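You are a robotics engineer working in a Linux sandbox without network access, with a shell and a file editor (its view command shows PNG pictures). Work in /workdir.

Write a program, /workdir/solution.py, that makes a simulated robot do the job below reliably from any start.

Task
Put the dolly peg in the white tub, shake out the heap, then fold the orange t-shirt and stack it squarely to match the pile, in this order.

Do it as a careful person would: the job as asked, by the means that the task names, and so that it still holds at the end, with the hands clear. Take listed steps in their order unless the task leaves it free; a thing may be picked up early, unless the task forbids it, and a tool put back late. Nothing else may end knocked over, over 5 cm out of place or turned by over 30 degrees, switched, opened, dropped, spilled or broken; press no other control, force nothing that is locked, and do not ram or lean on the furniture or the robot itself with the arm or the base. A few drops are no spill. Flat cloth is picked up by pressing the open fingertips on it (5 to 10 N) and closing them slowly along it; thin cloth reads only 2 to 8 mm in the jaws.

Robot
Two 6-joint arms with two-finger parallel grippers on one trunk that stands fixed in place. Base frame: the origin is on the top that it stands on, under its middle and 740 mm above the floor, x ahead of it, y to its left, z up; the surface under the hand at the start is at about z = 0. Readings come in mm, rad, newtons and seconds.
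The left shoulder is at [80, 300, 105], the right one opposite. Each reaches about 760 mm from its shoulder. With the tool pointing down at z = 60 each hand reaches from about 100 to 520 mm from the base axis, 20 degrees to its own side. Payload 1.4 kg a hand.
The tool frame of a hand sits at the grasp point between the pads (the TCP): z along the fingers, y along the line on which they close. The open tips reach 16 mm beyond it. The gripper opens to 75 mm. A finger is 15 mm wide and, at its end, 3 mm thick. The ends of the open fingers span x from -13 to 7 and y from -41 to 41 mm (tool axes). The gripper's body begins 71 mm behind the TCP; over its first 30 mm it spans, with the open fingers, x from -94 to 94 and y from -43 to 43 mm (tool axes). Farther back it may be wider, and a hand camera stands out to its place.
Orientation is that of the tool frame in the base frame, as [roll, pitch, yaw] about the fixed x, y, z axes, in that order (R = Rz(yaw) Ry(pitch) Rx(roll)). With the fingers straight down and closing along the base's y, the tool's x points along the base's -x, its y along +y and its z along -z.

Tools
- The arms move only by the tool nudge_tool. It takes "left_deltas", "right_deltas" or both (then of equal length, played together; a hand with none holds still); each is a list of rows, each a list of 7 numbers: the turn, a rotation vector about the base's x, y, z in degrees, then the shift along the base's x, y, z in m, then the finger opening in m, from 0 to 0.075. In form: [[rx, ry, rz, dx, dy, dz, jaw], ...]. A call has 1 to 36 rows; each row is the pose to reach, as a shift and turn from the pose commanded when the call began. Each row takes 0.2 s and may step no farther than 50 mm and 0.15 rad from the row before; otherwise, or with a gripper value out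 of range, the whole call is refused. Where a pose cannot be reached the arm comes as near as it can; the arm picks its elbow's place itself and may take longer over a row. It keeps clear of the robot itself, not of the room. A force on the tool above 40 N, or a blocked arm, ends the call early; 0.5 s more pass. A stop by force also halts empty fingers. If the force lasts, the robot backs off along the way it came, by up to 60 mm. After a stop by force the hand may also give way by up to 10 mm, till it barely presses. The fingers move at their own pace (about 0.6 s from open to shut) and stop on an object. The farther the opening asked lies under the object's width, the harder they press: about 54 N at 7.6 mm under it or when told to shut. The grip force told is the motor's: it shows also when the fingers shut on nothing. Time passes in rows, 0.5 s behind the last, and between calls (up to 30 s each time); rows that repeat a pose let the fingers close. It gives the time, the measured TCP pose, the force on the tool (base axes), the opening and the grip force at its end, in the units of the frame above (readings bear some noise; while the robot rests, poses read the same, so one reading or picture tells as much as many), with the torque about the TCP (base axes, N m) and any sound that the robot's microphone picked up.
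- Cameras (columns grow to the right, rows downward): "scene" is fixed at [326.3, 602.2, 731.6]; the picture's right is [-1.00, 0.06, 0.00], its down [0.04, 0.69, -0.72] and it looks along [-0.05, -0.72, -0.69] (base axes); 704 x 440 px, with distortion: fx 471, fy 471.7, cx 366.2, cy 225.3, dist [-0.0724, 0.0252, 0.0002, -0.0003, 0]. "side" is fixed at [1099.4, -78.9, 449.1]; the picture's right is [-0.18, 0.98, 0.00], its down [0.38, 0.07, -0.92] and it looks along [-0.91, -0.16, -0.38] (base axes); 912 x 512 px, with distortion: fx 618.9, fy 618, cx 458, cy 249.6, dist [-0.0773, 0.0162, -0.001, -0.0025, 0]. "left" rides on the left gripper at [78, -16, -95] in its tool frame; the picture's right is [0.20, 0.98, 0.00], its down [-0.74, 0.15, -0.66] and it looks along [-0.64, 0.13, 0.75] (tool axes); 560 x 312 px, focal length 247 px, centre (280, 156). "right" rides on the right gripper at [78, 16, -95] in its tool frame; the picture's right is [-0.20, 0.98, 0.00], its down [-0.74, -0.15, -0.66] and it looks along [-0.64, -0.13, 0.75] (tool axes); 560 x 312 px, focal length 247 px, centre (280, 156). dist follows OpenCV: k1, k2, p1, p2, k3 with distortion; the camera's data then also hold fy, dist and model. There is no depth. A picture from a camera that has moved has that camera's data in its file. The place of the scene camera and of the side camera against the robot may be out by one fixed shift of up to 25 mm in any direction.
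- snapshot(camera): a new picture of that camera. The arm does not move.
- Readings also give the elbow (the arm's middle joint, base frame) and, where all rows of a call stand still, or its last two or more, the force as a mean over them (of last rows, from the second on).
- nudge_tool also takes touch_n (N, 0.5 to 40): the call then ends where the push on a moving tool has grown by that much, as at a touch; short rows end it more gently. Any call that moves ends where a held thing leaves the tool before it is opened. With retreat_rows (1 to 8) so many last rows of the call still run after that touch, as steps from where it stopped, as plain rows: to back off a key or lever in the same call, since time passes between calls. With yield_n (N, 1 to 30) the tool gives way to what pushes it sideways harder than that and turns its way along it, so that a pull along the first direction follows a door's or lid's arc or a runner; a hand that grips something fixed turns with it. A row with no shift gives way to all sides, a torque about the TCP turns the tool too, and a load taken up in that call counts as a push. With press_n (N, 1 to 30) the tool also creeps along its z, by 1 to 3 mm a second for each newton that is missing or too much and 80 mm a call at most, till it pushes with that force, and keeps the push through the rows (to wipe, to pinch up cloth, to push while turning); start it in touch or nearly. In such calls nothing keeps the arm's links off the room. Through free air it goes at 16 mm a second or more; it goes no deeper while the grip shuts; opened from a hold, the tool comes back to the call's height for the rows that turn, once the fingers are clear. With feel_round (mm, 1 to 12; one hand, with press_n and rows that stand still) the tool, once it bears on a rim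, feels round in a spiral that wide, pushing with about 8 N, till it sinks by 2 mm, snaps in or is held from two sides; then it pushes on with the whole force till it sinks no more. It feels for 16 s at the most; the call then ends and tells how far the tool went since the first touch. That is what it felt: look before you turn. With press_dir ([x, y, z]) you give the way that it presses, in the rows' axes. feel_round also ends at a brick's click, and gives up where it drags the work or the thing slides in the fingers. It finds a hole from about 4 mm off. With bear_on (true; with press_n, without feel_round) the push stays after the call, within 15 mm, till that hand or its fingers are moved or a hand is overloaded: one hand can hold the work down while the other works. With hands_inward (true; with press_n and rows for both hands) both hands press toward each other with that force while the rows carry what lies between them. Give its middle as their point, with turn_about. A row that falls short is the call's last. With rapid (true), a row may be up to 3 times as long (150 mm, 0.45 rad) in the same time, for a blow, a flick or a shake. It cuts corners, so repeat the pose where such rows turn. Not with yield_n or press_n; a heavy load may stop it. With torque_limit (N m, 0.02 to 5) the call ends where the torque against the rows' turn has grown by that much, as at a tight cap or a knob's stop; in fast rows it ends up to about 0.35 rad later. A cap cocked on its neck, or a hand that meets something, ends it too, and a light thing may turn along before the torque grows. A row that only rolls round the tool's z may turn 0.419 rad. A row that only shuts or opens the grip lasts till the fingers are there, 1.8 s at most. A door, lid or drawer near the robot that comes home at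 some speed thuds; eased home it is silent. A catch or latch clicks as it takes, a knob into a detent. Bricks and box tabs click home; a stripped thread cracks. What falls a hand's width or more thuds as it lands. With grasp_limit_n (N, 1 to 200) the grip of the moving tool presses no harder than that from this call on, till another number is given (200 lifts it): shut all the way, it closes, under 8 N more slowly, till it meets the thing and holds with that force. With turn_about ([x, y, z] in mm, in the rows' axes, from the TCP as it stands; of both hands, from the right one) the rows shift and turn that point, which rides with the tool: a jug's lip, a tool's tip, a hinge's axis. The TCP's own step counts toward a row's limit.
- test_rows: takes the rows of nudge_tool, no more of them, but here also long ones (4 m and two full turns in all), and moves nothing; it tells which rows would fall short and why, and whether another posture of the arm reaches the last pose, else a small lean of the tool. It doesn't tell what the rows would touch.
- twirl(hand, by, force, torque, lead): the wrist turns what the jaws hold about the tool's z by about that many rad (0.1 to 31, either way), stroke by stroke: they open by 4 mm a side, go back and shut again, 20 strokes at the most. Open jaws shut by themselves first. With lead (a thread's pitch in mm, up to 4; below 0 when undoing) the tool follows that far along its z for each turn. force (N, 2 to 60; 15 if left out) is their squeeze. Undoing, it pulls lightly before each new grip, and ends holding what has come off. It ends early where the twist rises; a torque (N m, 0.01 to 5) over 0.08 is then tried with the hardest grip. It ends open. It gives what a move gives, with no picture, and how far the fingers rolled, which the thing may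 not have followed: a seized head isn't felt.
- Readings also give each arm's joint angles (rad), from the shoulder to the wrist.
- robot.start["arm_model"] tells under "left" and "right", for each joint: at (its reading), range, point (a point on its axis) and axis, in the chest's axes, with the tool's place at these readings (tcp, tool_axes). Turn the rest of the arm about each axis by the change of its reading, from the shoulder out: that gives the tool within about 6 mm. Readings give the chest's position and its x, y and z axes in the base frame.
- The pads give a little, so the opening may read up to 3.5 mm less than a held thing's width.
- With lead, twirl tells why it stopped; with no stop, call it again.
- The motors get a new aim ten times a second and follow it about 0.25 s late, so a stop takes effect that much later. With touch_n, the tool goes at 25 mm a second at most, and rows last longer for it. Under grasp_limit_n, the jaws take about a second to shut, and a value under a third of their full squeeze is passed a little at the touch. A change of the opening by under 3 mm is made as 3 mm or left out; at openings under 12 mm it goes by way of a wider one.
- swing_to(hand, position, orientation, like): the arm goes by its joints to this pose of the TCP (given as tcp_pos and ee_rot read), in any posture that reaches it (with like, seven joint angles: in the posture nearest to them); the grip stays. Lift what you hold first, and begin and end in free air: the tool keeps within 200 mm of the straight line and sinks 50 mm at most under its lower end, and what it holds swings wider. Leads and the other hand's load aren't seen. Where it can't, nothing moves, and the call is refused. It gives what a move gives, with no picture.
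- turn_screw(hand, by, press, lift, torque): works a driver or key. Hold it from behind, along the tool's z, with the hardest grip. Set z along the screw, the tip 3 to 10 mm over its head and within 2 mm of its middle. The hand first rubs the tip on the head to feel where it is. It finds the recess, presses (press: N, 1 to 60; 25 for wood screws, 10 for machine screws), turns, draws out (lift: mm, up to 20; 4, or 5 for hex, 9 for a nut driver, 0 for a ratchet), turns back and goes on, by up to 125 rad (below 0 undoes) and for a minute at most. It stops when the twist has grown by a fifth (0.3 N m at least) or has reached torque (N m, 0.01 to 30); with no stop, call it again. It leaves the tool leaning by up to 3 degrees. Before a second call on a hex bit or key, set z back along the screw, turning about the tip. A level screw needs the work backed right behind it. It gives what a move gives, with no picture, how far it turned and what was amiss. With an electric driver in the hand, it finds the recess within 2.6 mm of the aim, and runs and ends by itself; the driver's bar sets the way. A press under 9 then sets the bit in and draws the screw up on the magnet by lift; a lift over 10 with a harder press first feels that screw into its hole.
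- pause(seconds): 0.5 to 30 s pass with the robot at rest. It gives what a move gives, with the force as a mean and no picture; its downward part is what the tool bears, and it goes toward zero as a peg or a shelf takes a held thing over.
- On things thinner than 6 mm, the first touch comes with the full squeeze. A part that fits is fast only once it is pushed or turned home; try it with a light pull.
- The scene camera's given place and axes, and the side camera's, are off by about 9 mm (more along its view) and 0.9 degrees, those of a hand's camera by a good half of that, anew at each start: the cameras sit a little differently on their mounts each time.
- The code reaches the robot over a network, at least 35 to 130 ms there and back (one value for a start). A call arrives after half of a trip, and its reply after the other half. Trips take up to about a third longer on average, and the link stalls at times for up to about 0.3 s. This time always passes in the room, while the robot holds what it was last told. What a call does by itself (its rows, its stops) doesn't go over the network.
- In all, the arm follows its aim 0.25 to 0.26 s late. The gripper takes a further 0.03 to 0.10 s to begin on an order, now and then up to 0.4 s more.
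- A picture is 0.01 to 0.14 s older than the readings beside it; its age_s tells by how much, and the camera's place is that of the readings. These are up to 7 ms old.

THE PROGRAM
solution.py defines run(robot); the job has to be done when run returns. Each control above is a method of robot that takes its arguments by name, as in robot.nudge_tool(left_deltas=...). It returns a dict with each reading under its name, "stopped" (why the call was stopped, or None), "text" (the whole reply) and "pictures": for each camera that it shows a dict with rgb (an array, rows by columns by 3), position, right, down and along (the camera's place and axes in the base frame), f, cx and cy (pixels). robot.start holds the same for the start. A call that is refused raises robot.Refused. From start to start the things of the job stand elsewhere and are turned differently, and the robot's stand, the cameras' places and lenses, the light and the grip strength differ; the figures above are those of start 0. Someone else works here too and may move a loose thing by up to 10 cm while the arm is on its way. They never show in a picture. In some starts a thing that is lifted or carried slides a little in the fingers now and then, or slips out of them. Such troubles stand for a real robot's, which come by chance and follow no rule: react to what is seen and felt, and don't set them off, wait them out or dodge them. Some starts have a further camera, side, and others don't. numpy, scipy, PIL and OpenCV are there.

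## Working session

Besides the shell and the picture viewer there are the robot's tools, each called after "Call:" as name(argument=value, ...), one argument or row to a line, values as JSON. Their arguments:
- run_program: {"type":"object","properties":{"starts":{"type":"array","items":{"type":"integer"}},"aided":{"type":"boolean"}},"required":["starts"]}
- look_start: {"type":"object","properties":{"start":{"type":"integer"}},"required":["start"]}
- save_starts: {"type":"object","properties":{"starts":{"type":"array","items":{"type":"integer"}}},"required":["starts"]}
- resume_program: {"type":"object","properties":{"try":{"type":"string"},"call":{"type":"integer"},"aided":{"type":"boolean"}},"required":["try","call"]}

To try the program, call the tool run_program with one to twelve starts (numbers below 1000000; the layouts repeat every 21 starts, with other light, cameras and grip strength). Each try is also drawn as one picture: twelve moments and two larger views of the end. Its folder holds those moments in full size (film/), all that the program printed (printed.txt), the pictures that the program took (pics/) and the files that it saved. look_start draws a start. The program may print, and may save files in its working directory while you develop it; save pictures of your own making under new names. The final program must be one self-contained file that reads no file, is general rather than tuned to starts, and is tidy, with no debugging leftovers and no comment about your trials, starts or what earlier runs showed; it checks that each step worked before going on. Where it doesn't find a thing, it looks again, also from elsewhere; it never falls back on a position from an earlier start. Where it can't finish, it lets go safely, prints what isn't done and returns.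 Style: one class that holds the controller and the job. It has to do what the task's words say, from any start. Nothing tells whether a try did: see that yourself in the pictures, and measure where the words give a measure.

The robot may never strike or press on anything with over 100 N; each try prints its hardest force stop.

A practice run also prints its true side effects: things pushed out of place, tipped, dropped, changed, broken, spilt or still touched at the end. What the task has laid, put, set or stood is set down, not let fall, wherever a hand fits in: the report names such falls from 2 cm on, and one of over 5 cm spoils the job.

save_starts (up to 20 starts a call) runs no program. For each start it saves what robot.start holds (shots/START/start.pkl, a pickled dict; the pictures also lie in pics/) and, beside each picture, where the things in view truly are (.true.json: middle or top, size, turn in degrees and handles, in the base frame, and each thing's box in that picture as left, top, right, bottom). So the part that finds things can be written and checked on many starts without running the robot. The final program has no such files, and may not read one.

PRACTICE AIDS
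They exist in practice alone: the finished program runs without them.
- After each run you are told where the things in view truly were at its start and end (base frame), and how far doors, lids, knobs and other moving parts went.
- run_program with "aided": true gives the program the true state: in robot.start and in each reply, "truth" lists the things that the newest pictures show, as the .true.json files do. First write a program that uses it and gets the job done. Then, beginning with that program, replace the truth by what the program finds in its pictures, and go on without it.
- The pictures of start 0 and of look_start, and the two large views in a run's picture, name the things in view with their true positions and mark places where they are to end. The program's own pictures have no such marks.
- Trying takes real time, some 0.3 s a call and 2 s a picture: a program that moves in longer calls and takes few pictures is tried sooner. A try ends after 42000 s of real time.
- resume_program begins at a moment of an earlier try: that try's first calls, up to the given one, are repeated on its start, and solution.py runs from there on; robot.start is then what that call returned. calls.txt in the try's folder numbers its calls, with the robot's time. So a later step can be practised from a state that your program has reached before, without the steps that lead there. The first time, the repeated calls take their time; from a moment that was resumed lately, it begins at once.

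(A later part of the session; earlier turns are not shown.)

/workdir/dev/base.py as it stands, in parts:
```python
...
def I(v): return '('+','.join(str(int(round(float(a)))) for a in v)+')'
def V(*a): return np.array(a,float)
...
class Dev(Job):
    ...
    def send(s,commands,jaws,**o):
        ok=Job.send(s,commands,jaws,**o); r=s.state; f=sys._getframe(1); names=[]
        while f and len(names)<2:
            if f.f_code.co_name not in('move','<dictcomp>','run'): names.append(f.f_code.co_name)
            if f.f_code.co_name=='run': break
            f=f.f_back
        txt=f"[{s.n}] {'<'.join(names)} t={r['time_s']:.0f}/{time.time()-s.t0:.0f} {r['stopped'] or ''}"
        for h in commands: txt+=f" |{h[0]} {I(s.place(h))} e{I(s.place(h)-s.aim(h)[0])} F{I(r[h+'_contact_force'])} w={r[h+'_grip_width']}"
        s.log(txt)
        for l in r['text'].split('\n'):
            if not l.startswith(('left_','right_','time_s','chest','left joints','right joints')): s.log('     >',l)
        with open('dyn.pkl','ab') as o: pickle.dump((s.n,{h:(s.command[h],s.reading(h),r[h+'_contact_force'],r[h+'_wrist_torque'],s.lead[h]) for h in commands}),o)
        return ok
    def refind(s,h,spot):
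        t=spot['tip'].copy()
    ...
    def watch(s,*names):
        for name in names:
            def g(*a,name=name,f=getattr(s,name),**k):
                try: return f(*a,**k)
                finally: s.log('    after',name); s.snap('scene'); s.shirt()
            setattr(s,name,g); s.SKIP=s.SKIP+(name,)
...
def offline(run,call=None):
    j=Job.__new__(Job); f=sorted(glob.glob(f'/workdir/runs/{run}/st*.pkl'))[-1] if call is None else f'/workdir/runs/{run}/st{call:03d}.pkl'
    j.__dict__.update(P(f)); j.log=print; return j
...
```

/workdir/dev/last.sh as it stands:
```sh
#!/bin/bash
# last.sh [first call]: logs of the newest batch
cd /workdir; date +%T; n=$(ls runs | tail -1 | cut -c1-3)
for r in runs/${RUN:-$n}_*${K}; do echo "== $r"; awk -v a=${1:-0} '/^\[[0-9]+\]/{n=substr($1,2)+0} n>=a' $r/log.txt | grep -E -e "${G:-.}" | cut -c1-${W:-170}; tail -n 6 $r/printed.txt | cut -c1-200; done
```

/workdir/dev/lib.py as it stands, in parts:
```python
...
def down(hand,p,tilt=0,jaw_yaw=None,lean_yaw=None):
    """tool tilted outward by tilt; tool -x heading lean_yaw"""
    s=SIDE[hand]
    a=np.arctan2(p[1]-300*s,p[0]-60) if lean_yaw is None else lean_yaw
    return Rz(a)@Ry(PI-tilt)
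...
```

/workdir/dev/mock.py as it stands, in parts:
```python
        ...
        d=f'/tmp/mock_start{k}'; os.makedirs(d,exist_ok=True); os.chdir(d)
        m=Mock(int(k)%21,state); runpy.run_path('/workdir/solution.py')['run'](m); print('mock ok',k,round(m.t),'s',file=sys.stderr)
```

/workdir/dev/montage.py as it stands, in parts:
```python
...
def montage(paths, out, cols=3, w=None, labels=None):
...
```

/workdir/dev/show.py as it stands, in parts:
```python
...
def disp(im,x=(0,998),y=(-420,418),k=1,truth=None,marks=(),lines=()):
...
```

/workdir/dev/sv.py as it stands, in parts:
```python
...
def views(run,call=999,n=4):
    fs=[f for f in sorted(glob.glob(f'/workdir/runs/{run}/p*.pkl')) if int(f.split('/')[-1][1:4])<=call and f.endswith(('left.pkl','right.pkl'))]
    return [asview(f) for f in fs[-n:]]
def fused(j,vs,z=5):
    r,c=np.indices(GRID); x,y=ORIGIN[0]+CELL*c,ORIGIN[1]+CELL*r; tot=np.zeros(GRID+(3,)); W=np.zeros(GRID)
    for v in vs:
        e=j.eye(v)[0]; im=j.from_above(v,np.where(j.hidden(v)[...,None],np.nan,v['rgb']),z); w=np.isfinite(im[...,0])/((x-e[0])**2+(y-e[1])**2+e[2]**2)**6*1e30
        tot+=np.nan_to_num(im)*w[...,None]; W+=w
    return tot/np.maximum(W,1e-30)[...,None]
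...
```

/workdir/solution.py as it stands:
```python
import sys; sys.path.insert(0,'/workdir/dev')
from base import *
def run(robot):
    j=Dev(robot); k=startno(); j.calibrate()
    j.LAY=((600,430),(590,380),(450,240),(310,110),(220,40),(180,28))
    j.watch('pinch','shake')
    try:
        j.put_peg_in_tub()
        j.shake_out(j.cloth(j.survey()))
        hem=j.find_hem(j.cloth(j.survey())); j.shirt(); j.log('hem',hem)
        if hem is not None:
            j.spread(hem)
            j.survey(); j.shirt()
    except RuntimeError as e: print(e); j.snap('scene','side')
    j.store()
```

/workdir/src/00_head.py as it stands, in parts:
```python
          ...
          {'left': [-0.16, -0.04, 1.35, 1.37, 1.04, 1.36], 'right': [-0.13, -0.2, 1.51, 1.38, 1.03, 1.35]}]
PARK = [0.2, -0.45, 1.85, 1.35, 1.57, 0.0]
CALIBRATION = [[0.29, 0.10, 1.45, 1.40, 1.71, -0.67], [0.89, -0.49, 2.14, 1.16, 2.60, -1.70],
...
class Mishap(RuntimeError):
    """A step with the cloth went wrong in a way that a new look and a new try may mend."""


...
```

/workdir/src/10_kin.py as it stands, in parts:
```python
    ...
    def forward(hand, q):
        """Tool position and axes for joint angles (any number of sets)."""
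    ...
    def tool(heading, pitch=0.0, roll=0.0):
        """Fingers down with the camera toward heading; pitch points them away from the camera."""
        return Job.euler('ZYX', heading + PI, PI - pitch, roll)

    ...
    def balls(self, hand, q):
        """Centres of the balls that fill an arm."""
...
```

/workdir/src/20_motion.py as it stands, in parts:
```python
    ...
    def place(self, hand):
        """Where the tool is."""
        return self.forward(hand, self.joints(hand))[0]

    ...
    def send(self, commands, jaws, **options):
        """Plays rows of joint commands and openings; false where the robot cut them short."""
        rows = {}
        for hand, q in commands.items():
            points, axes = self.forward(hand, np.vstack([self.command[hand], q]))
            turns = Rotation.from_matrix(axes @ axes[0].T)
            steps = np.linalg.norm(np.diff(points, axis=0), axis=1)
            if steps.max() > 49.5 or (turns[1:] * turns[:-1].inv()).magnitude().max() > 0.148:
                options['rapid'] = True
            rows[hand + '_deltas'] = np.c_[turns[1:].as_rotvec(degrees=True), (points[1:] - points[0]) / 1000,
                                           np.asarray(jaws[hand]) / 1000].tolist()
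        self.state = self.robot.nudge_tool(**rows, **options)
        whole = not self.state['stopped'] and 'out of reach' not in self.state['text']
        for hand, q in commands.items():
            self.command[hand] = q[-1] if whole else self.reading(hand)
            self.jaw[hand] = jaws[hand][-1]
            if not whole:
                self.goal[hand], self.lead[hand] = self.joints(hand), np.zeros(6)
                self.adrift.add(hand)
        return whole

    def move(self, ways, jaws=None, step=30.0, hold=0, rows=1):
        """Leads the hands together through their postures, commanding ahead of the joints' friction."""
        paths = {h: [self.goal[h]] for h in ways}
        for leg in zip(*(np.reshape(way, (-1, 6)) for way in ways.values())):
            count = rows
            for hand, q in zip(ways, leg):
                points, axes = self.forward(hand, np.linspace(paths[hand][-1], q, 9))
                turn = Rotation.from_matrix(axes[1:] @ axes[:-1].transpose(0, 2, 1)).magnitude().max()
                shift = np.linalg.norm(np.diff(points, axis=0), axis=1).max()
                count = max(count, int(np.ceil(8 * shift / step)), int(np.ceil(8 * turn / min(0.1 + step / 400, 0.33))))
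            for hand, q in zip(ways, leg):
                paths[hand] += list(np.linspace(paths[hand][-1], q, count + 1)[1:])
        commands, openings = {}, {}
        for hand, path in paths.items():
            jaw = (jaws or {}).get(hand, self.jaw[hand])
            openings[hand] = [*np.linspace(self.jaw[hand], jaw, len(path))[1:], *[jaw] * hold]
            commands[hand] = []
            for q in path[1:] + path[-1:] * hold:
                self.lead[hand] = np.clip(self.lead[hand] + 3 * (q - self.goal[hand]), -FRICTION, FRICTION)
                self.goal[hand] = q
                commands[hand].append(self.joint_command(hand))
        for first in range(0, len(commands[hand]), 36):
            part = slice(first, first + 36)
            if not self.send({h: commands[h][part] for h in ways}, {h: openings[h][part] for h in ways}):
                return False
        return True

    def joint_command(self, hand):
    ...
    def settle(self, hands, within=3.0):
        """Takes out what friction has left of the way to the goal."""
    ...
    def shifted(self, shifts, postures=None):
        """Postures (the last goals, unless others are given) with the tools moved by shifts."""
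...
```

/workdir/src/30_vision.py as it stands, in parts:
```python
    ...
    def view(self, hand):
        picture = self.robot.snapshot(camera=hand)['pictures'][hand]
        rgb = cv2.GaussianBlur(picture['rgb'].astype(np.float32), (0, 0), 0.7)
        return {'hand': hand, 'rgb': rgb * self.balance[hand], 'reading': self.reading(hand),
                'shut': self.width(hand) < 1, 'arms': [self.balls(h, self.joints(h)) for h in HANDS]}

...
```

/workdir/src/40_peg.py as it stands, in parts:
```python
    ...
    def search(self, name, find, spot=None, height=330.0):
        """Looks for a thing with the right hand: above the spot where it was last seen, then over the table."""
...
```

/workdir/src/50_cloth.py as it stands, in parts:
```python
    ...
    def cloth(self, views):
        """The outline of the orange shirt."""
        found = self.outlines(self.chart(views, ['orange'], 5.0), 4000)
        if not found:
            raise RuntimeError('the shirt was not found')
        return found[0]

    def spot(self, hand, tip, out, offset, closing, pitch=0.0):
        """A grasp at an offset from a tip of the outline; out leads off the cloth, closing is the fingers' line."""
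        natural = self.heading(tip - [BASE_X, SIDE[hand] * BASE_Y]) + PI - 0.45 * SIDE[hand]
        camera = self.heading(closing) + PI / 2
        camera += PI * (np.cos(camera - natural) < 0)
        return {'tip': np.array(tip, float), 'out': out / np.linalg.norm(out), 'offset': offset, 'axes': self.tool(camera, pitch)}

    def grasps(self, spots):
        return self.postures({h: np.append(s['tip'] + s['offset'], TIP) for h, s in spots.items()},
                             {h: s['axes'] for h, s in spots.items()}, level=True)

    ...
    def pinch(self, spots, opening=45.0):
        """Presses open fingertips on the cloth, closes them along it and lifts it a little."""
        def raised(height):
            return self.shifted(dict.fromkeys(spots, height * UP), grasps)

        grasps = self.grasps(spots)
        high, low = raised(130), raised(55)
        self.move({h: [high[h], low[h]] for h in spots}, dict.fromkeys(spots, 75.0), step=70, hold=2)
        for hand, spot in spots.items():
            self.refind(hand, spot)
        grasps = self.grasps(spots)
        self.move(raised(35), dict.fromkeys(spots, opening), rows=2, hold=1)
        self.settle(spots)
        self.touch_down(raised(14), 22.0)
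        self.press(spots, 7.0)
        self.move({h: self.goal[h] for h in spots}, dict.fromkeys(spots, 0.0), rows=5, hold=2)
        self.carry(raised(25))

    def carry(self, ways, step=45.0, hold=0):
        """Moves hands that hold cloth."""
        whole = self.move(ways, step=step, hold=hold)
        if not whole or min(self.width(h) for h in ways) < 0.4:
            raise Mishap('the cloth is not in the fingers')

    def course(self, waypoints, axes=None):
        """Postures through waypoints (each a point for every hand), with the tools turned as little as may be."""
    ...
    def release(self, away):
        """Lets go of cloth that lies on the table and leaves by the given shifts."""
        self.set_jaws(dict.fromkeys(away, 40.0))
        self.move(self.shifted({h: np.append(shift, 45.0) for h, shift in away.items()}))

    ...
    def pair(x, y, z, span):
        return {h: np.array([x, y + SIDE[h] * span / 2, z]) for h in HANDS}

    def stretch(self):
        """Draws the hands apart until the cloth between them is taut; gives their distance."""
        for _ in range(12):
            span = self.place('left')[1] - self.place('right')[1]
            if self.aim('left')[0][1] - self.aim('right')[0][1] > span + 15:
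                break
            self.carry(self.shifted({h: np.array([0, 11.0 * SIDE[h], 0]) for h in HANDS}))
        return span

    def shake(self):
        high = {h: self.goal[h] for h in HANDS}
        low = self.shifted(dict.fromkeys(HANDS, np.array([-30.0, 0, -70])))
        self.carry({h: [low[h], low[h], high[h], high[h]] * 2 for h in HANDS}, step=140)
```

```bash
cd /workdir; G='pinch|refind|>' W=150 dev/last.sh 50 | grep -v after; python3 dev/sv.py 014_start0:64 014_start1:64 >/dev/null; ls runs/014_start0/p0[6-9]*png runs/014_start1/p0[6-9]*png | tr '\n' ' '
```

```text
20:15:42
== runs/014_start0
[66] pinch<g t=68/68  |l (329,-137,73) e(-5,1,2) F(-5,6,-2) w=75.1
    refind left (352,-128) (-11,-11)
[68] pinch<g t=70/72  |l (326,-151,54) e(2,-2,3) F(-3,6,-1) w=44.5
[69] settle<pinch t=71/76  |l (325,-151,39) e(2,-2,-12) F(5,-8,1) w=44.5
[70] touch_down<pinch t=72/88  |l (326,-150,27) e(2,-1,19) F(3,-5,9) w=44.5
[71] press<pinch t=73/94  |l (326,-150,27) e(2,-1,18) F(0,0,6) w=44.5
[72] pinch<g t=76/126  |l (325,-152,26) e(1,-3,18) F(-5,6,0) w=3.1
[73] carry<pinch t=78/136  |l (323,-152,58) e(-1,-3,17) F(-5,7,-3) w=3.1
[76] pinch<g t=81/167  |r (154,-245,68) e(1,1,-3) F(1,0,1) w=74.5
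    refind right (136,-256) (0,0)
the cloth is not where it was seen
== runs/014_start1
[66] pinch<g t=67/66  |l (367,-109,150) e(0,0,0) F(-2,5,-2) w=62.7
     > left hand out of reach, approached as far as the arm can: row 16 (row 16: the arm would meet the other arm; short by 25.0 mm and 0.14 rad)
    refind left (344,-148) (1,0)
[68] pinch<g t=68/67  |l (369,-109,153) e(0,0,0) F(-1,5,-1) w=68.6
     > left hand out of reach, approached as far as the arm can: row 1 (row 1: the arm would meet the other arm; short by 31.0 mm and 0.14 rad)
[69] touch_down<pinch t=69/68  |l (369,-109,154) e(0,0,0) F(-1,4,-1) w=44.7
     > left hand out of reach, approached as far as the arm can: row 1 (row 1: the arm would meet the other arm; short by 28.0 mm and 0.122 rad)
[70] press<pinch t=70/68  |l (370,-112,122) e(1,-2,-3) F(1,0,0) w=44.7
[71] pinch<g t=72/70  |l (371,-114,118) e(2,-5,-8) F(-1,0,0) w=0.0
[72] carry<pinch t=73/71  |l (370,-135,106) e(0,0,0) F(-1,6,-1) w=0.0
     > left hand out of reach, approached as far as the arm can: row 1 (row 1: the arm would meet the other arm; short by 6.0 mm and 0.035 rad)
the cloth is not in the fingers
== runs/014_start17
[65] pinch<g t=66/65  |l (317,-152,76) e(-5,-2,5) F(2,0,1) w=74.9
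    refind left (340,-140) (-1,-8)
[67] pinch<g t=68/70  |l (320,-138,44) e(0,0,0) F(-2,2,1) w=58.1
     > left hand out of reach, approached as far as the arm can: row 4 (row 4: the arm would meet the other arm; short by 2.0 mm and 0.14 rad)
[68] touch_down<pinch t=69/78  |l (321,-138,41) e(0,0,0) F(0,0,1) w=44.8
     > left hand out of reach, approached as far as the arm can: row 1 (row 1: the arm would meet the other arm; short by 14.0 mm and 0.14 rad)
[69] press<pinch t=70/84  |l (323,-138,26) e(1,1,4) F(0,-5,7) w=44.8
[70] pinch<g t=73/112  |l (324,-139,24) e(3,-1,2) F(3,-7,7) w=4.2
[71] carry<pinch t=74/121  |l (323,-140,24) e(0,0,0) F(-2,3,3) w=4.2
     > left hand out of reach, approached as far as the arm can: row 1 (row 1: the arm would meet the other arm; short by 1.0 mm and 0.157 rad)
the cloth is not in the fingers
== runs/014_start2
[83] pinch<g t=87/88  |l (329,-143,133) e(0,0,0) F(-3,7,-3) w=71.1
     > left hand out of reach, approached as far as the arm can: row 17 (row 17: the arm would meet the other arm; short by 26.0 mm and 0.07 rad)
    refind left (354,-136) (-17,-4)
[85] pinch<g t=89/95  |l (342,-175,56) e(23,-25,5) F(-2,5,-1) w=45.4
[86] settle<pinch t=90/101  |l (328,-164,42) e(8,-15,-9) F(4,-5,0) w=45.1
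[87] touch_down<pinch t=92/113  |l (322,-155,25) e(2,-5,17) F(4,-5,9) w=45.4
[88] press<pinch t=92/119  |l (324,-158,30) e(4,-8,23) F(3,-4,9) w=45.1
[89] pinch<g t=95/142  |l (324,-158,29) e(4,-8,22) F(4,-4,8) w=3.1
[90] carry<pinch t=96/149  |l (327,-161,57) e(7,-11,16) F(-5,5,-1) w=3.1
[93] pinch<g t=100/175  |r (155,-246,69) e(1,2,-2) F(1,0,2) w=74.5
    refind right (136,-258) (0,0)
the cloth is not where it was seen
== runs/014_start3
[85] pinch<g t=89/85  |l (337,-144,136) e(0,0,0) F(-4,7,-4) w=71.3
     > left hand out of reach, approached as far as the arm can: row 17 (row 17: the arm would meet the other arm; short by 24.0 mm and 0.07 rad)
    refind left (362,-130) (-6,-3)
[87] pinch<g t=90/86  |l (338,-144,139) e(0,0,0) F(0,1,0) w=65.3
     > left hand out of reach, approached as far as the arm can: row 1 (row 1: the arm would meet the other arm; short by 41.0 mm and 0.07 rad)
[88] touch_down<pinch t=92/87  |l (339,-143,139) e(0,0,0) F(0,2,0) w=45.4
     > left hand out of reach, approached as far as the arm can: row 1 (row 1: the arm would meet the other arm; short by 28.0 mm and 0.052 rad)
[89] press<pinch t=92/88  |l (339,-143,139) e(0,0,0) F(-1,2,0) w=45.4
     > left hand out of reach, approached as far as the arm can: row 1 (row 1: the arm would meet the other arm; short by 18.0 mm and 0.017 rad)
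[90] pinch<g t=94/89  |l (339,-143,138) e(0,0,-1) F(1,-3,2) w=0.0
[91] carry<pinch t=95/90  |l (339,-143,138) e(0,0,0) F(2,-3,2) w=0.0
     > left hand out of reach, approached as far as the arm can: row 1 (row 1: the arm would meet the other arm; short by 44.0 mm and 0.087 rad)
the cloth is not in the fingers
== runs/014_start4
[84] pinch<g t=86/83  |l (337,-157,128) e(0,0,0) F(-3,6,-2) w=67.3
     > left hand out of reach, approached as far as the arm can: row 18 (row 18: the arm would meet the other arm; short by 21.0 mm and 0.14 rad)
    refind left (356,-142) (-2,-3)
[86] pinch<g t=88/85  |l (340,-154,129) e(0,0,0) F(-1,6,-3) w=64.3
     > left hand out of reach, approached as far as the arm can: row 1 (row 1: the arm would meet the other arm; short by 30.0 mm and 0.122 rad)
[87] touch_down<pinch t=89/86  |l (339,-154,129) e(0,0,0) F(-1,-1,1) w=45.6
     > left hand out of reach, approached as far as the arm can: row 1 (row 1: the arm would meet the other arm; short by 24.0 mm and 0.087 rad)
[88] press<pinch t=90/87  |l (338,-150,99) e(-1,4,-3) F(1,-3,0) w=45.6
[89] pinch<g t=92/93  |l (340,-156,100) e(1,-1,-2) F(1,-2,1) w=0.0
[90] carry<pinch t=93/97  |l (347,-162,45) e(10,-7,4) F(-3,3,0) w=0.0
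     > the left forearm leant on something, up to 20 N
the cloth is not in the fingers
runs/014_start0/p060_left.png runs/014_start0/p061_right.png runs/014_start0/p063_left.png runs/014_start0/p064_right.png runs/014_start0/p067_left.png runs/014_start0/p074_scene.png runs/014_start0/p077_right.png runs/014_start0/p078_scene.png runs/014_start0/p079_scene.png runs/014_start0/p080_side.png runs/014_start1/p060_left.png runs/014_start1/p061_right.png runs/014_start1/p063_left.png runs/014_start1/p064_right.png runs/014_start1/p067_left.png runs/014_start1/p073_scene.png runs/014_start1/p074_scene.png runs/014_start1/p075_side.png 
```

```bash
cd /workdir; K=start3 W=130 dev/last.sh 22 | head -42 | cut -c1-120; python3 - <<'E'
import sys; sys.path.insert(0,'/workdir/dev')
from sv import *
ims=[]
for run in ('014_start0','014_start1'):
    j=offline(run); vs=views(run,64); ims.append(disp(fused(j,vs),(80,420),(-350,-60),2.6,vs[-1]['truth'],[],[j.cloth(vs)]))
ims+=['runs/014_start0/p067_left.png','runs/014_start0/p077_right.png','runs/014_start0/p080_side.png','runs/014_start17/p066_left.png']
montage([cv2.resize(cv2.imread(i),(560,312)) if isinstance(i,str) else i for i in ims],'view/a.png',3)
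E
```

```text
20:15:52
== runs/014_start3
[23] search<put_peg_in_tub t=20/21  |r (549,-298,214) e(5,-2,-2) F(-4,1,-2) w=0.0
[25] search<put_peg_in_tub t=22/22  |r (422,-240,200) e(-3,-1,-1) F(3,-1,1) w=0.0
[27] search<put_peg_in_tub t=24/24  |r (547,-298,219) e(2,-3,3) F(-6,2,-3) w=0.0
[29] search<put_peg_in_tub t=26/26  |r (424,-240,199) e(-1,0,-2) F(4,-2,0) w=0.0
[31] take_peg<put_peg_in_tub t=28/28  |r (444,-208,151) e(-7,8,1) F(-5,1,-3) w=74.8
[32] take_peg<put_peg_in_tub t=29/29  |r (451,-214,96) e(1,2,-4) F(1,-1,1) w=74.8
[34] take_peg<put_peg_in_tub t=31/31  |r (452,-223,69) e(0,-1,-1) F(0,0,2) w=35.9
[35] touch_down<take_peg t=32/32  |r (451,-223,18) e(-1,-1,10) F(2,0,8) w=36.2
[36] take_peg<put_peg_in_tub t=33/33  |r (447,-224,18) e(-5,-1,-2) F(-2,0,-2) w=35.9
[37] take_peg<put_peg_in_tub t=36/34  |r (448,-225,20) e(-4,-2,0) F(-1,0,-2) w=0.3
[38] rise<take_peg t=37/35  |r (459,-224,112) e(7,-2,2) F(1,0,0) w=0.3
[39] rise<put_peg_in_tub t=38/36  |r (450,-223,176) e(-2,-1,6) F(-2,2,-1) w=0.3
[40] put_peg_in_tub t=39/37  |r (449,-223,175) e(-3,-1,5) F(-2,1,-3) w=0.3
[41] search<put_peg_in_tub t=41/38  |r (600,-281,223) e(3,-7,7) F(-6,1,-3) w=0.3
[43] search<put_peg_in_tub t=42/40  |r (475,-223,197) e(1,-4,-2) F(5,-1,1) w=0.3
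[45] search<put_peg_in_tub t=44/42  |r (507,-243,212) e(5,-2,-4) F(5,-2,3) w=0.3
[47] search<put_peg_in_tub t=46/43  |r (375,-201,204) e(-2,1,2) F(1,-2,1) w=0.3
[49] take_peg<put_peg_in_tub t=48/45  |r (400,-287,156) e(-2,8,6) F(-4,1,-3) w=74.8
[50] take_peg<put_peg_in_tub t=49/46  |r (402,-295,100) e(0,0,0) F(-1,0,1) w=74.8
[52] take_peg<put_peg_in_tub t=51/47  |r (408,-302,69) e(4,-1,-1) F(1,1,2) w=36.2
[53] settle<take_peg t=51/48  |r (400,-300,67) e(-4,1,-3) F(4,0,1) w=36.2
[54] touch_down<take_peg t=53/49  |r (404,-300,18) e(0,1,10) F(1,-1,10) w=36.2
[55] take_peg<put_peg_in_tub t=54/50  |r (403,-298,20) e(-1,3,0) F(-1,0,-1) w=36.2
[56] take_peg<put_peg_in_tub t=56/52  |r (401,-298,22) e(-3,3,2) F(-1,0,0) w=15.9
[57] rise<take_peg t=57/54  |r (409,-299,113) e(5,2,3) F(-1,0,-2) w=15.9
[58] rise<search t=58/55  |r (408,-299,172) e(4,2,2) F(0,-1,-1) w=15.9
[59] search<put_peg_in_tub t=60/57  |r (595,-276,217) e(0,-1,2) F(-6,2,-3) w=15.9
[61] search<put_peg_in_tub t=62/59  |r (470,-221,188) e(-2,-1,-10) F(5,-2,1) w=15.9
[63] put_peg_in_tub t=64/62  |r (549,-226,153) e(-8,8,3) F(-6,1,-2) w=15.9
[64] put_peg_in_tub t=65/63  |r (550,-234,96) e(-7,0,1) F(0,0,1) w=15.9
[65] settle<put_peg_in_tub t=66/64  |r (555,-236,96) e(-2,-2,1) F(-3,1,0) w=15.9
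[66] touch_down<put_peg_in_tub t=68/67  |r (557,-235,28) e(0,-1,6) F(7,0,4) w=15.9
[67] set_jaws<put_peg_in_tub t=69/68  |r (557,-236,27) e(0,-2,6) F(1,0,0) w=30.0
[68] rise<put_peg_in_tub t=71/69  |r (563,-238,175) e(6,-4,5) F(0,0,0) w=30.0
[69] put_peg_in_tub t=72/70  |r (561,-237,175) e(4,-3,5) F(2,1,0) w=0.0
[70] search<put_peg_in_tub t=73/71  |r (603,-282,206) e(7,-7,-10) F(3,-2,1) w=0.0
[72] search<put_peg_in_tub t=75/73  |r (474,-219,193) e(1,1,-6) F(5,-1,1) w=0.0
[74] search<put_peg_in_tub t=77/74  |r (596,-275,219) e(0,0,4) F(-6,2,-3) w=0.0
[76] search<put_peg_in_tub t=79/76  |r (471,-221,195) e(-2,-1,-4) F(3,-1,0) w=0.0
[78] survey t=81/78  |l (332,246,368) e(-3,0,7) F(1,3,3) w=0.0 |r (330,-116,335) e(-4,-1,-3) F(1,-1,3) w=0.0
```

View /workdir/view/a.png

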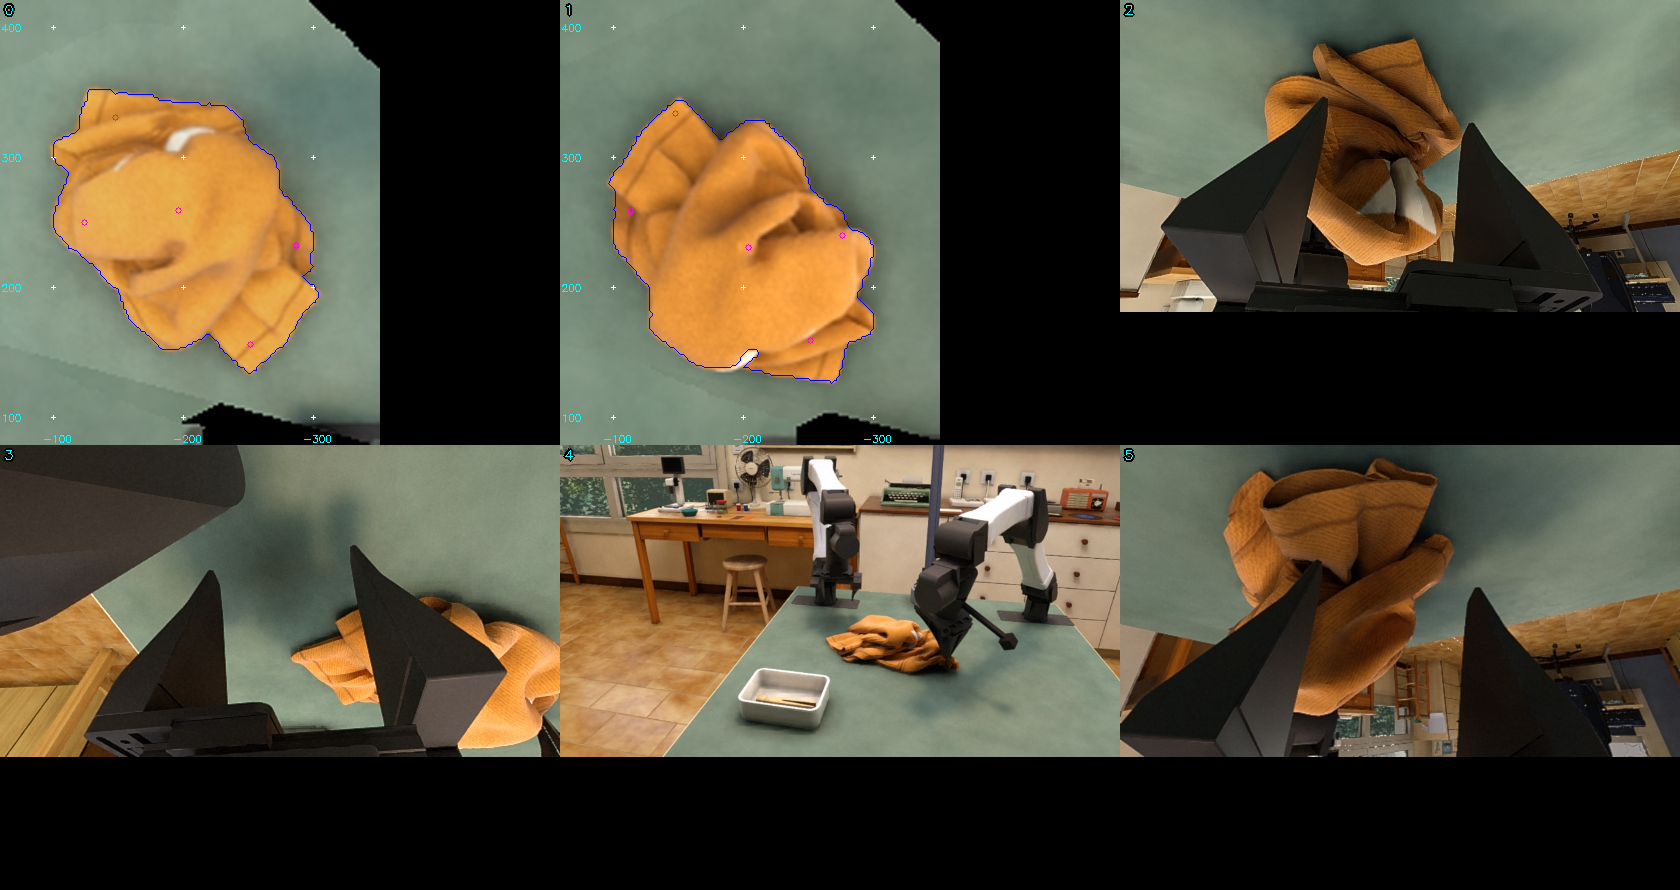

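```bash
cd /workdir; python3 - <<'E'
import sys; sys.path.insert(0,'/workdir/dev')
from base import *
j=offline('013_start3'); j.goal['right']=V(-1.2,-0.4,1.5,1.3,1.57,0)
s={'left':j.spot('left',V(350,-135),V(.85,.5),V(-12,-7),V(-.5,.85))}; g=j.grasps(s); print(g, j.forward('left',g['left'])[1][:,2])
qs=[g['left']]+[j.shifted({'left':h*UP},g)['left'] for h in (55,130)]
for p in ([0.2,-0.45,1.85,1.35,1.57,0],[-0.3,-0.45,1.85,1.35,1.57,0],[-0.45,-0.5,1.9,1.35,1.57,0],[-0.4,-0.5,1.4,1.45,1.57,0],[-0.6,-0.5,1.7,1.45,1.57,0]):
    b=j.balls('right',V(*p)); print(p,I(j.forward('right',p)[0]),[round(j.gap(j.balls('left',q),b)) for q in qs],I((b-RADII[:,None]).min(0)))
for S in SURVEY: print(I((j.balls('right',V(*S['right']))-RADII[:,None]).min(0)))
for q in CALIBRATION: print(I((j.balls('right',V(*q))-RADII[:,None]).min(0)))
E
```

```text
{'left': array([ 1.14,  1.12,  0.59,  1.41,  1.73, -1.66])} [ 0.15  0.04 -0.99]
[0.2, -0.45, 1.85, 1.35, 1.57, 0] (244,-263,205) [24, 4, -8] (-85,-376,50)
[-0.3, -0.45, 1.85, 1.35, 1.57, 0] (239,-355,205) [86, 68, 73] (-83,-406,50)
[-0.45, -0.5, 1.9, 1.35, 1.57, 0] (218,-376,199) [113, 92, 101] (-88,-433,50)
[-0.4, -0.5, 1.4, 1.45, 1.57, 0] (233,-373,336) [134, 137, 124] (-88,-409,50)
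[-0.6, -0.5, 1.7, 1.45, 1.57, 0] (204,-399,249) [138, 139, 126] (-80,-450,50)
(9,-357,50)
(-23,-371,50)
(24,-354,50)
(-61,-436,50)
(22,-345,50)
(-12,-362,50)
(-41,-382,50)
(-50,-446,50)
```

```bash
cd /workdir; cat > dev/ed.py <<'E'
def sub(f,a,b):
    f=f if f.startswith(('/','dev','sol')) else '/workdir/src/'+[g for g in sorted(__import__('os').listdir('/workdir/src')) if g.startswith(f)][0]
    s=open(f).read(); assert s.count(a)==1,(f,s.count(a),a); open(f,'w').write(s.replace(a,b))
def method(f,name,text):
    """replaces (or appends) a method"""
    import re,os
    f='/workdir/src/'+[g for g in sorted(os.listdir('/workdir/src')) if g.startswith(f)][0]
    s=open(f).read(); m=re.search(r'(    @staticmethod\n)?    def '+name+r'\(.*?(?=\n    (def |@|# -)|\Z)',s,re.S)
    text=text.strip('\n')+'\n' if text else ''
    s=s[:m.start()]+text+s[m.end()+(0 if text else 1):] if m else s+'\n'+text
    open(f,'w').write(s)
E
python3 - <<'E'
import sys; sys.path.insert(0,'/workdir/dev')
from ed import *
sub('00','PARK = [0.2, -0.45, 1.85, 1.35, 1.57, 0.0]','PARK = [-0.4, -0.5, 1.4, 1.45, 1.57, 0.0]')
sub('00','A step with the cloth went wrong','A step went wrong')
sub('20','"""Plays rows of joint commands and openings; false where the robot cut them short."""','"""Plays rows of joint commands and openings."""')
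sub('20','''                self.adrift.add(hand)
        return whole
''','''                self.adrift.add(hand)
        if not whole:
            raise Mishap('a move was cut short')
''')
sub('20','''            if not self.send({h: commands[h][part] for h in ways}, {h: openings[h][part] for h in ways}):
                return False
        return True
''','''            self.send({h: commands[h][part] for h in ways}, {h: openings[h][part] for h in ways})
''')
sub('50','''        whole = self.move(ways, step=step, hold=hold)
        if not whole or min(''','''        self.move(ways, step=step, hold=hold)
        if min(''')
sub('50','''        self.settle(spots)
''','')
sub('dev/base.py','''        ok=Job.send(s,commands,jaws,**o); r=s.state;''','''        try: Job.send(s,commands,jaws,**o)
        finally: s.note(commands)
    def note(s,commands):
        r=s.state;''')
sub('dev/base.py',"f=sys._getframe(1)","f=sys._getframe(2)")
sub('dev/base.py',"not in('move','<dictcomp>','run')","not in('move','<dictcomp>','run','g','carry')")
sub('dev/base.py',"        return ok\n","")
method('60','shake_out','''
    def tip_spot(self, hand, tip, centre):
        out = (tip - centre) / np.linalg.norm(tip - centre)
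        return self.spot(hand, tip, out, -self.INSET * out, out if self.SCOOP else out[::-1] * [-1, 1])

    def shake_out(self, outline):
        """Takes the cloth by its two farthest tips, shakes it and lays it down."""
        hull = cv2.convexHull(outline)[:, 0].astype(float)
        apart = np.linalg.norm(hull[:, None] - hull, axis=-1)
        left, right = sorted(hull[list(np.unravel_index(apart.argmax(), apart.shape))], key=lambda p: -p[1] - 0.3 * p[0])
        if apart.max() > 350:
            self.pinch({'left': self.tip_spot('left', left, right), 'right': self.tip_spot('right', right, left)})
        else:
            self.move({'right': PARK}, step=90)
            self.pinch({'left': self.tip_spot('left', left, right)}, self.OPENING)
            toward = np.array([480.0, 160.0]) - right
            left = right + 390 * toward / np.linalg.norm(toward)
            self.carry(self.course([{'left': np.append(left, 60)}]))
            self.move({'right': SURVEY[1]['right']}, step=90, hold=3)
            outline = self.cloth([self.view('right')])
            right = outline[np.linalg.norm(outline - left, axis=1).argmax()]
            self.pinch({'right': self.tip_spot('right', right, left)}, self.OPENING)
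        span = np.linalg.norm(self.place('left') - self.place('right'))
        outward = {h: self.tool(SIDE[h] * PI / 2, 0.3) for h in HANDS}
        self.carry(self.course([{h: self.place(h) + 110 * UP for h in HANDS}, self.pair(330, 60, 440, span)], outward), step=70)
        span = self.stretch()
        self.shake()
        self.carry(self.course([self.pair(x, 60, z, span) for x, z in ((540, 350), (520, 280), (390, 150), (250, 45), (200, 28))], outward))
        self.release({h: np.array([0, 20.0 * SIDE[h]]) for h in HANDS})
''')
method('50','stretch','''
    def stretch(self):
        """Draws the hands apart until the cloth between them is taut; gives their distance."""
        for _ in range(16):
            span = self.place('left')[1] - self.place('right')[1]
            if self.aim('left')[0][1] - self.aim('right')[0][1] > span + 15:
                break
            self.carry(self.shifted({h: np.array([0, 13.0 * SIDE[h], 0]) for h in HANDS}))
        return span
''')
sub('solution.py',"    j.watch(","    j.INSET,j.OPENING,j.SCOOP={0:(14,36,0),1:(14,36,0),2:(8,40,1),4:(8,40,1),3:(20,45,0),17:(20,45,0)}[k]\n    j.watch(")
E
```

```text
(no output)
```

Call:
run_program(
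  starts=[0,1,2,3,4,17],
  aided=true,
)

```text
start 0: the program ran to its end; ended at 158 s after 135 calls; force stops 0; side effects: none; picture: runs/015_start0/film.png
truly, at the start (base frame, mm): dolly peg middle [442.0, -236.0, 9.0], turned -20.0 degrees; dolly tub top [552.0, -265.0, 4.0], turned -1.0 degrees; orange t-shirt middle [254.0, -203.0, 32.0], its own corners (two of the hem, then the upper outer ends) [[250.0, -124.0, 1.0], [259.0, -196.0, 1.0], [156.0, -252.0, 1.0], [331.0, -148.0, 1.0]], the middle of its top edge [232.0, -287.0, 5.0], 21% lying open; white tub middle [552.0, -265.0, 23.0], turned -1.0 degrees; folded blue t-shirt middle [807.0, -180.0, 31.0], turned -5.0 degrees; folded white t-shirt middle [819.0, -182.0, 10.0], turned -7.0 degrees
truly, at the end (base frame, mm): dolly peg middle [558.0, -266.0, 13.0], turned 178.0 degrees; dolly tub top [552.0, -265.0, 4.0], turned -1.0 degrees; orange t-shirt middle [368.0, 75.0, 5.0], its own corners (two of the hem, then the upper outer ends) [[230.0, 196.0, 15.0], [185.0, -14.0, 29.0], [488.0, -104.0, 18.0], [500.0, 282.0, 14.0]], the middle of its top edge [558.0, 49.0, 2.0], 86% lying open; white tub middle [552.0, -265.0, 23.0], turned -1.0 degrees

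start 1: the program ran to its end; ended at 172 s after 150 calls; force stops 0; side effects: none; picture: runs/015_start1/film.png
truly, at the start (base frame, mm): dolly peg middle [451.0, -272.0, 9.0], turned 3.0 degrees; dolly tub top [538.0, -276.0, 4.0], turned 2.0 degrees; orange t-shirt middle [236.0, -197.0, 32.0], its own corners (two of the hem, then the upper outer ends) [[240.0, -276.0, 1.0], [231.0, -204.0, 1.0], [334.0, -148.0, 1.0], [159.0, -252.0, 1.0]], the middle of its top edge [258.0, -113.0, 5.0], 21% lying open; white tub middle [538.0, -276.0, 23.0], turned 2.0 degrees; brass thumb nut middle [500.0, 336.0, -185.0], turned -180.0 degrees; brass thumb nut middle [554.0, 336.0, -185.0], turned -180.0 degrees; fretwork board middle [527.0, 228.0, -190.0], turned 180.0 degrees; brass thumb nut middle [608.0, 336.0, -185.0], turned -180.0 degrees; folded blue t-shirt middle [761.0, -186.0, 31.0], turned 28.0 degrees; folded white t-shirt middle [773.0, -184.0, 10.0], turned 25.0 degrees
truly, at the end (base frame, mm): dolly peg middle [543.0, -272.0, 13.0], turned 0.0 degrees; dolly tub top [538.0, -276.0, 4.0], turned 2.0 degrees; orange t-shirt middle [372.0, 87.0, 5.0], its own corners (two of the hem, then the upper outer ends) [[219.0, -45.0, 17.0], [199.0, 175.0, 15.0], [481.0, 248.0, 34.0], [501.0, -139.0, 7.0]], the middle of its top edge [569.0, 108.0, 2.0], 91% lying open; white tub middle [538.0, -276.0, 23.0], turned 2.0 degrees

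start 2: the program ran to its end; ended at 156 s after 131 calls; force stops 0; side effects: none; picture: runs/015_start2/film.png
truly, at the start (base frame, mm): dolly peg middle [447.0, -257.0, 9.0], turned -1.0 degrees; dolly tub top [536.0, -271.0, 4.0], turned 1.0 degrees; orange t-shirt middle [254.0, -203.0, 32.0], its own corners (two of the hem, then the upper outer ends) [[250.0, -124.0, 1.0], [259.0, -196.0, 1.0], [156.0, -252.0, 1.0], [331.0, -148.0, 1.0]], the middle of its top edge [232.0, -287.0, 5.0], 21% lying open; white tub middle [536.0, -271.0, 23.0], turned 1.0 degrees; folded blue t-shirt middle [763.0, -242.0, 31.0], turned 20.0 degrees; folded white t-shirt middle [769.0, -239.0, 10.0], turned 17.0 degrees
truly, at the end (base frame, mm): dolly peg middle [539.0, -269.0, 13.0], turned 0.0 degrees; dolly tub top [536.0, -271.0, 4.0], turned 1.0 degrees; orange t-shirt middle [373.0, 75.0, 6.0], its own corners (two of the hem, then the upper outer ends) [[230.0, 208.0, 14.0], [199.0, -28.0, 15.0], [481.0, -35.0, 21.0], [508.0, 273.0, 11.0]], the middle of its top edge [559.0, 54.0, 5.0], 84% lying open; white tub middle [536.0, -271.0, 23.0], turned 1.0 degrees

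start 3: the program ran to its end; ended at 159 s after 132 calls; force stops 0; side effects: none; picture: runs/015_start3/film.png
truly, at the start (base frame, mm): dolly peg middle [444.0, -224.0, 9.0], turned 10.0 degrees; dolly tub top [545.0, -240.0, 4.0], turned -1.0 degrees; orange t-shirt middle [254.0, -203.0, 32.0], its own corners (two of the hem, then the upper outer ends) [[250.0, -124.0, 1.0], [259.0, -196.0, 1.0], [156.0, -252.0, 1.0], [331.0, -148.0, 1.0]], the middle of its top edge [232.0, -287.0, 5.0], 21% lying open; white tub middle [545.0, -240.0, 23.0], turned -1.0 degrees; folded blue t-shirt middle [812.0, -163.0, 31.0], turned 30.0 degrees
truly, at the end (base frame, mm): dolly peg middle [550.0, -236.0, 13.0], turned 0.0 degrees; dolly tub top [545.0, -240.0, 4.0], turned -1.0 degrees; orange t-shirt middle [365.0, 80.0, 5.0], its own corners (two of the hem, then the upper outer ends) [[208.0, 190.0, 17.0], [174.0, -18.0, 24.0], [490.0, -67.0, 24.0], [462.0, 279.0, 11.0]], the middle of its top edge [555.0, 58.0, 2.0], 85% lying open; white tub middle [545.0, -240.0, 23.0], turned -1.0 degrees

start 4: the program ran to its end; ended at 77 s after 75 calls; force stops 0; side effects: none; picture: runs/015_start4/film.png
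truly, at the start (base frame, mm): dolly peg middle [447.0, -279.0, 9.0], turned 13.0 degrees; dolly tub top [542.0, -308.0, 4.0], turned 4.0 degrees; orange t-shirt middle [236.0, -197.0, 32.0], its own corners (two of the hem, then the upper outer ends) [[240.0, -276.0, 1.0], [231.0, -204.0, 1.0], [334.0, -148.0, 1.0], [159.0, -252.0, 1.0]], the middle of its top edge [258.0, -113.0, 5.0], 21% lying open; white tub middle [542.0, -308.0, 23.0], turned 4.0 degrees; folded blue t-shirt middle [777.0, -206.0, 31.0], turned 20.0 degrees; folded white t-shirt middle [783.0, -204.0, 10.0], turned 18.0 degrees; slab glass board middle [97.0, 228.0, -196.0], turned 180.0 degrees
truly, at the end (base frame, mm): dolly peg middle [546.0, -309.0, 13.0], turned 4.0 degrees; dolly tub top [542.0, -308.0, 4.0], turned 4.0 degrees; orange t-shirt middle [237.0, -196.0, 31.0], its own corners (two of the hem, then the upper outer ends) [[240.0, -276.0, 1.0], [232.0, -203.0, 1.0], [347.0, -144.0, 1.0], [159.0, -252.0, 1.0]], the middle of its top edge [258.0, -113.0, 5.0], 21% lying open; white tub middle [542.0, -308.0, 23.0], turned 4.0 degrees; folded blue t-shirt middle [777.0, -206.0, 31.0], turned 20.0 degrees; folded white t-shirt middle [783.0, -204.0, 10.0], turned 18.0 degrees
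the cloth is not in the fingers

start 17: the program ran to its end; ended at 54 s after 55 calls; force stops 0; side effects: none; picture: runs/015_start17/film.png
truly, at the start (base frame, mm): dolly peg middle [458.0, -271.0, 9.0], turned 7.0 degrees; dolly tub top [545.0, -275.0, 4.0], turned 1.0 degrees; orange t-shirt middle [236.0, -197.0, 32.0], its own corners (two of the hem, then the upper outer ends) [[240.0, -276.0, 1.0], [231.0, -204.0, 1.0], [334.0, -148.0, 1.0], [159.0, -252.0, 1.0]], the middle of its top edge [258.0, -113.0, 5.0], 21% lying open; white tub middle [545.0, -275.0, 23.0], turned 1.0 degrees; brass thumb nut middle [446.0, 336.0, -185.0], turned -180.0 degrees; brass thumb nut middle [500.0, 336.0, -185.0], turned -180.0 degrees; round pocket frame middle [312.0, 218.0, -180.0], turned -180.0 degrees; brass thumb nut middle [554.0, 336.0, -185.0], turned -180.0 degrees; fretwork board middle [527.0, 228.0, -190.0], turned 180.0 degrees; folded blue t-shirt middle [748.0, -221.0, 31.0], turned 20.0 degrees; green glass wedge middle [167.0, 312.0, -183.0], turned 96.0 degrees; folded white t-shirt middle [753.0, -218.0, 10.0], turned 17.0 degrees; red glass wedge middle [97.0, 312.0, -183.0], turned -76.0 degrees; slab glass board middle [97.0, 228.0, -196.0], turned 180.0 degrees
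truly, at the end (base frame, mm): dolly peg middle [448.0, -182.0, 9.0], turned 7.0 degrees; dolly tub top [545.0, -275.0, 4.0], turned 1.0 degrees; orange t-shirt middle [236.0, -197.0, 32.0], its own corners (two of the hem, then the upper outer ends) [[240.0, -276.0, 1.0], [231.0, -204.0, 1.0], [334.0, -148.0, 1.0], [159.0, -252.0, 1.0]], the middle of its top edge [258.0, -113.0, 5.0], 21% lying open; white tub middle [545.0, -275.0, 23.0], turned 1.0 degrees
a move was cut short
```

```bash
cd /workdir; K=start17 W=200 dev/last.sh 51; K=start0 W=140 dev/last.sh 66 | grep -v -e after -e stretch -e touch_d -e 'press<'; S=1.05 python3 dev/sv.py 015_start0:104 015_start1:119 015_start2:100 015_start3:101 015_start0 015_start1 015_start2 015_start3
```

```text
20:30:41
== runs/015_start17
[51] take_peg<put_peg_in_tub t=50/47  |r (440,-182,97) e(0,-1,-3) F(1,0,2) w=74.9
[53] take_peg<put_peg_in_tub t=54/50  |r (139,-311,104) e(0,0,0) F(2,1,2) w=74.9
     > right hand out of reach, approached as far as the arm can: row 13 (row 13: the arm would meet the robot's body; short by 5.0 mm and 0.035 rad)
a move was cut short
20:30:41
== runs/015_start0
[66] pinch<shake_out t=69/74  |l (333,-134,72) e(-7,1,1) F(1,-3,1) w=75.1
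    refind left (352,-128) (-13,-8)
[68] pinch<shake_out t=70/85  |l (324,-141,55) e(-3,2,4) F(-3,9,-1) w=35.7
[71] pinch<shake_out t=74/138  |l (330,-149,26) e(3,-6,20) F(1,-5,7) w=3.1
[72] pinch<shake_out t=75/152  |l (328,-148,56) e(1,-5,15) F(-1,4,-2) w=3.1
    own (248,-123,2) (254,-198,2) (156,-252,1) (338,-148,28) neck (233,-287,5) open 0.2 top 101.0 box (210,-302,2) (345,-202,9) (284,-100,36
[74] shake_out t=77/176  |l (386,48,54) e(1,1,-6) F(3,-4,0) w=3.1
[75] shake_out t=79/199  |r (342,-215,303) e(3,-1,-3) F(0,-1,2) w=0.0
[77] pinch<shake_out t=83/238  |r (289,-172,69) e(1,-1,-2) F(0,0,1) w=75.1
    refind right (282,-184) (4,1)
[79] pinch<shake_out t=84/251  |r (293,-169,50) e(1,1,-1) F(0,1,1) w=36.0
[82] pinch<shake_out t=89/293  |r (292,-170,20) e(0,1,8) F(-1,-1,1) w=3.1
[83] pinch<shake_out t=90/298  |r (294,-169,40) e(2,2,-1) F(0,0,-2) w=2.7
    own (246,-51,2) (310,-66,1) (290,-171,22) (395,45,27) neck (357,-140,6) open 0.22 top 101.0 box (283,-184,31) (410,50,37) (331,71,15) (2
[85] shake_out t=93/323  |l (315,183,445) e(-15,5,5) F(0,-1,3) w=2.4 |r (329,-58,438) e(-1,0,-2) F(-1,0,-3) w=2.7
[98] shake<shake_out t=105/397  |l (330,324,440) e(0,-10,0) F(-1,-3,-5) w=2.4 |r (332,-205,439) e(2,9,-1) F(0,3,-4) w=2.7
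    own (335,189,159) (311,-106,173) (336,-198,430) (356,296,427) neck (339,50,377) open 0.15 top 461.0 box (332,-215,427) (353,316,425) (34
[100] shake_out t=110/432  |l (201,317,28) e(1,-6,0) F(1,-2,1) w=2.4 |r (206,-196,30) e(6,7,2) F(2,1,2) w=2.7
[101] set_jaws<release t=111/439  |l (205,320,28) e(5,-3,0) F(2,0,1) w=40.5 |r (210,-199,29) e(10,4,1) F(3,0,1) w=39.8
[102] release<shake_out t=112/443  |l (204,344,74) e(4,1,1) F(0,-1,-3) w=40.5 |r (205,-221,75) e(5,2,2) F(-2,2,-1) w=39.8
[103] rise<survey t=114/444  |l (199,342,172) e(-1,-1,2) F(-2,1,-1) w=40.5 |r (202,-223,172) e(2,0,2) F(0,-1,-2) w=39.8
[104] survey t=117/446  |l (338,247,359) e(3,1,-2) F(-2,-2,-3) w=0.0 |r (337,-115,335) e(3,0,-3) F(-1,1,-3) w=0.0
[107] survey t=119/448  |l (385,230,308) e(0,0,-3) F(-2,0,-4) w=0.0 |r (340,-214,308) e(2,-1,2) F(1,1,-1) w=0.0
    own (502,194,2) (452,-119,2) (217,-122,10) (242,302,5) neck (280,80,9) open 0.69 top 29.0 box (452,-119,2) (502,194,2) (226,318,6) (165,
hem (array([ 450., -114.]), array([492., 198.]))
[110] pinch<spread t=122/452  |l (470,172,66) e(-3,-2,-5) F(-3,1,0) w=75.1 |r (439,-84,68) e(1,2,-3) F(0,-1,0) w=75.1
    refind left (492,198) (-6,-3)
    refind right (450,-114) (4,3)
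[113] pinch<spread t=124/453  |l (469,172,53) e(2,0,2) F(-2,1,0) w=45.2 |r (438,-85,53) e(-4,-1,2) F(-7,-3,-1) w=44.9
[116] pinch<spread t=134/523  |l (465,169,17) e(-2,-3,12) F(1,1,7) w=3.4 |r (443,-78,21) e(1,6,13) F(4,2,10) w=8.2
[117] pinch<spread t=135/532  |l (466,167,48) e(-1,-4,7) F(-2,1,-1) w=3.4 |r (441,-80,45) e(-1,3,4) F(-2,-1,-2) w=3.1
    own (505,170,27) (456,-100,20) (216,-126,10) (251,304,5) neck (286,80,8) open 0.66 top 45.0 box (456,-100,20) (505,170,27) (233,320,7) (
[119] spread t=138/561  |l (315,197,471) e(-15,7,1) F(0,2,-2) w=3.4 |r (324,-35,478) e(-6,-5,8) F(0,-2,-1) w=3.1
[124] shake<spread t=144/593  |l (332,227,467) e(2,-14,-3) F(-1,-6,-5) w=3.4 |r (330,-69,470) e(0,12,0) F(-3,4,-7) w=3.1
    own (353,198,471) (338,-41,480) (400,-56,127) (403,232,129) neck (348,67,67) open 0.12 top 482.0 box (404,-78,137) (409,244,140) (338,24
[126] spread t=150/632  |l (184,217,32) e(4,-11,4) F(-1,-1,1) w=3.4 |r (185,-49,34) e(5,19,6) F(2,3,1) w=3.1
[127] set_jaws<release t=151/638  |l (189,225,31) e(9,-3,3) F(0,0,1) w=40.5 |r (184,-59,28) e(4,9,0) F(1,2,0) w=40.1
[128] release<spread t=152/642  |l (184,247,73) e(4,-1,0) F(-1,-2,-2) w=40.5 |r (182,-83,74) e(2,5,1) F(-1,0,-2) w=40.1
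[129] rise<survey t=153/645  |l (183,247,174) e(3,-1,4) F(0,2,-1) w=40.5 |r (185,-81,173) e(5,7,3) F(0,0,-1) w=40.1
[130] survey t=156/647  |l (338,246,358) e(3,0,-3) F(-1,-2,-4) w=0.0 |r (333,-114,333) e(-2,1,-5) F(-3,2,-3) w=0.0
[133] survey t=158/649  |l (384,229,307) e(-1,-1,-4) F(-2,0,-4) w=0.0 |r (341,-213,308) e(2,0,2) F(1,0,0) w=0.0
    own (230,196,15) (185,-14,29) (488,-104,18) (500,282,14) neck (558,49,2) open 0.86 top 32.0 box (484,-128,14) (498,290,8) (207,239,9) (1
```

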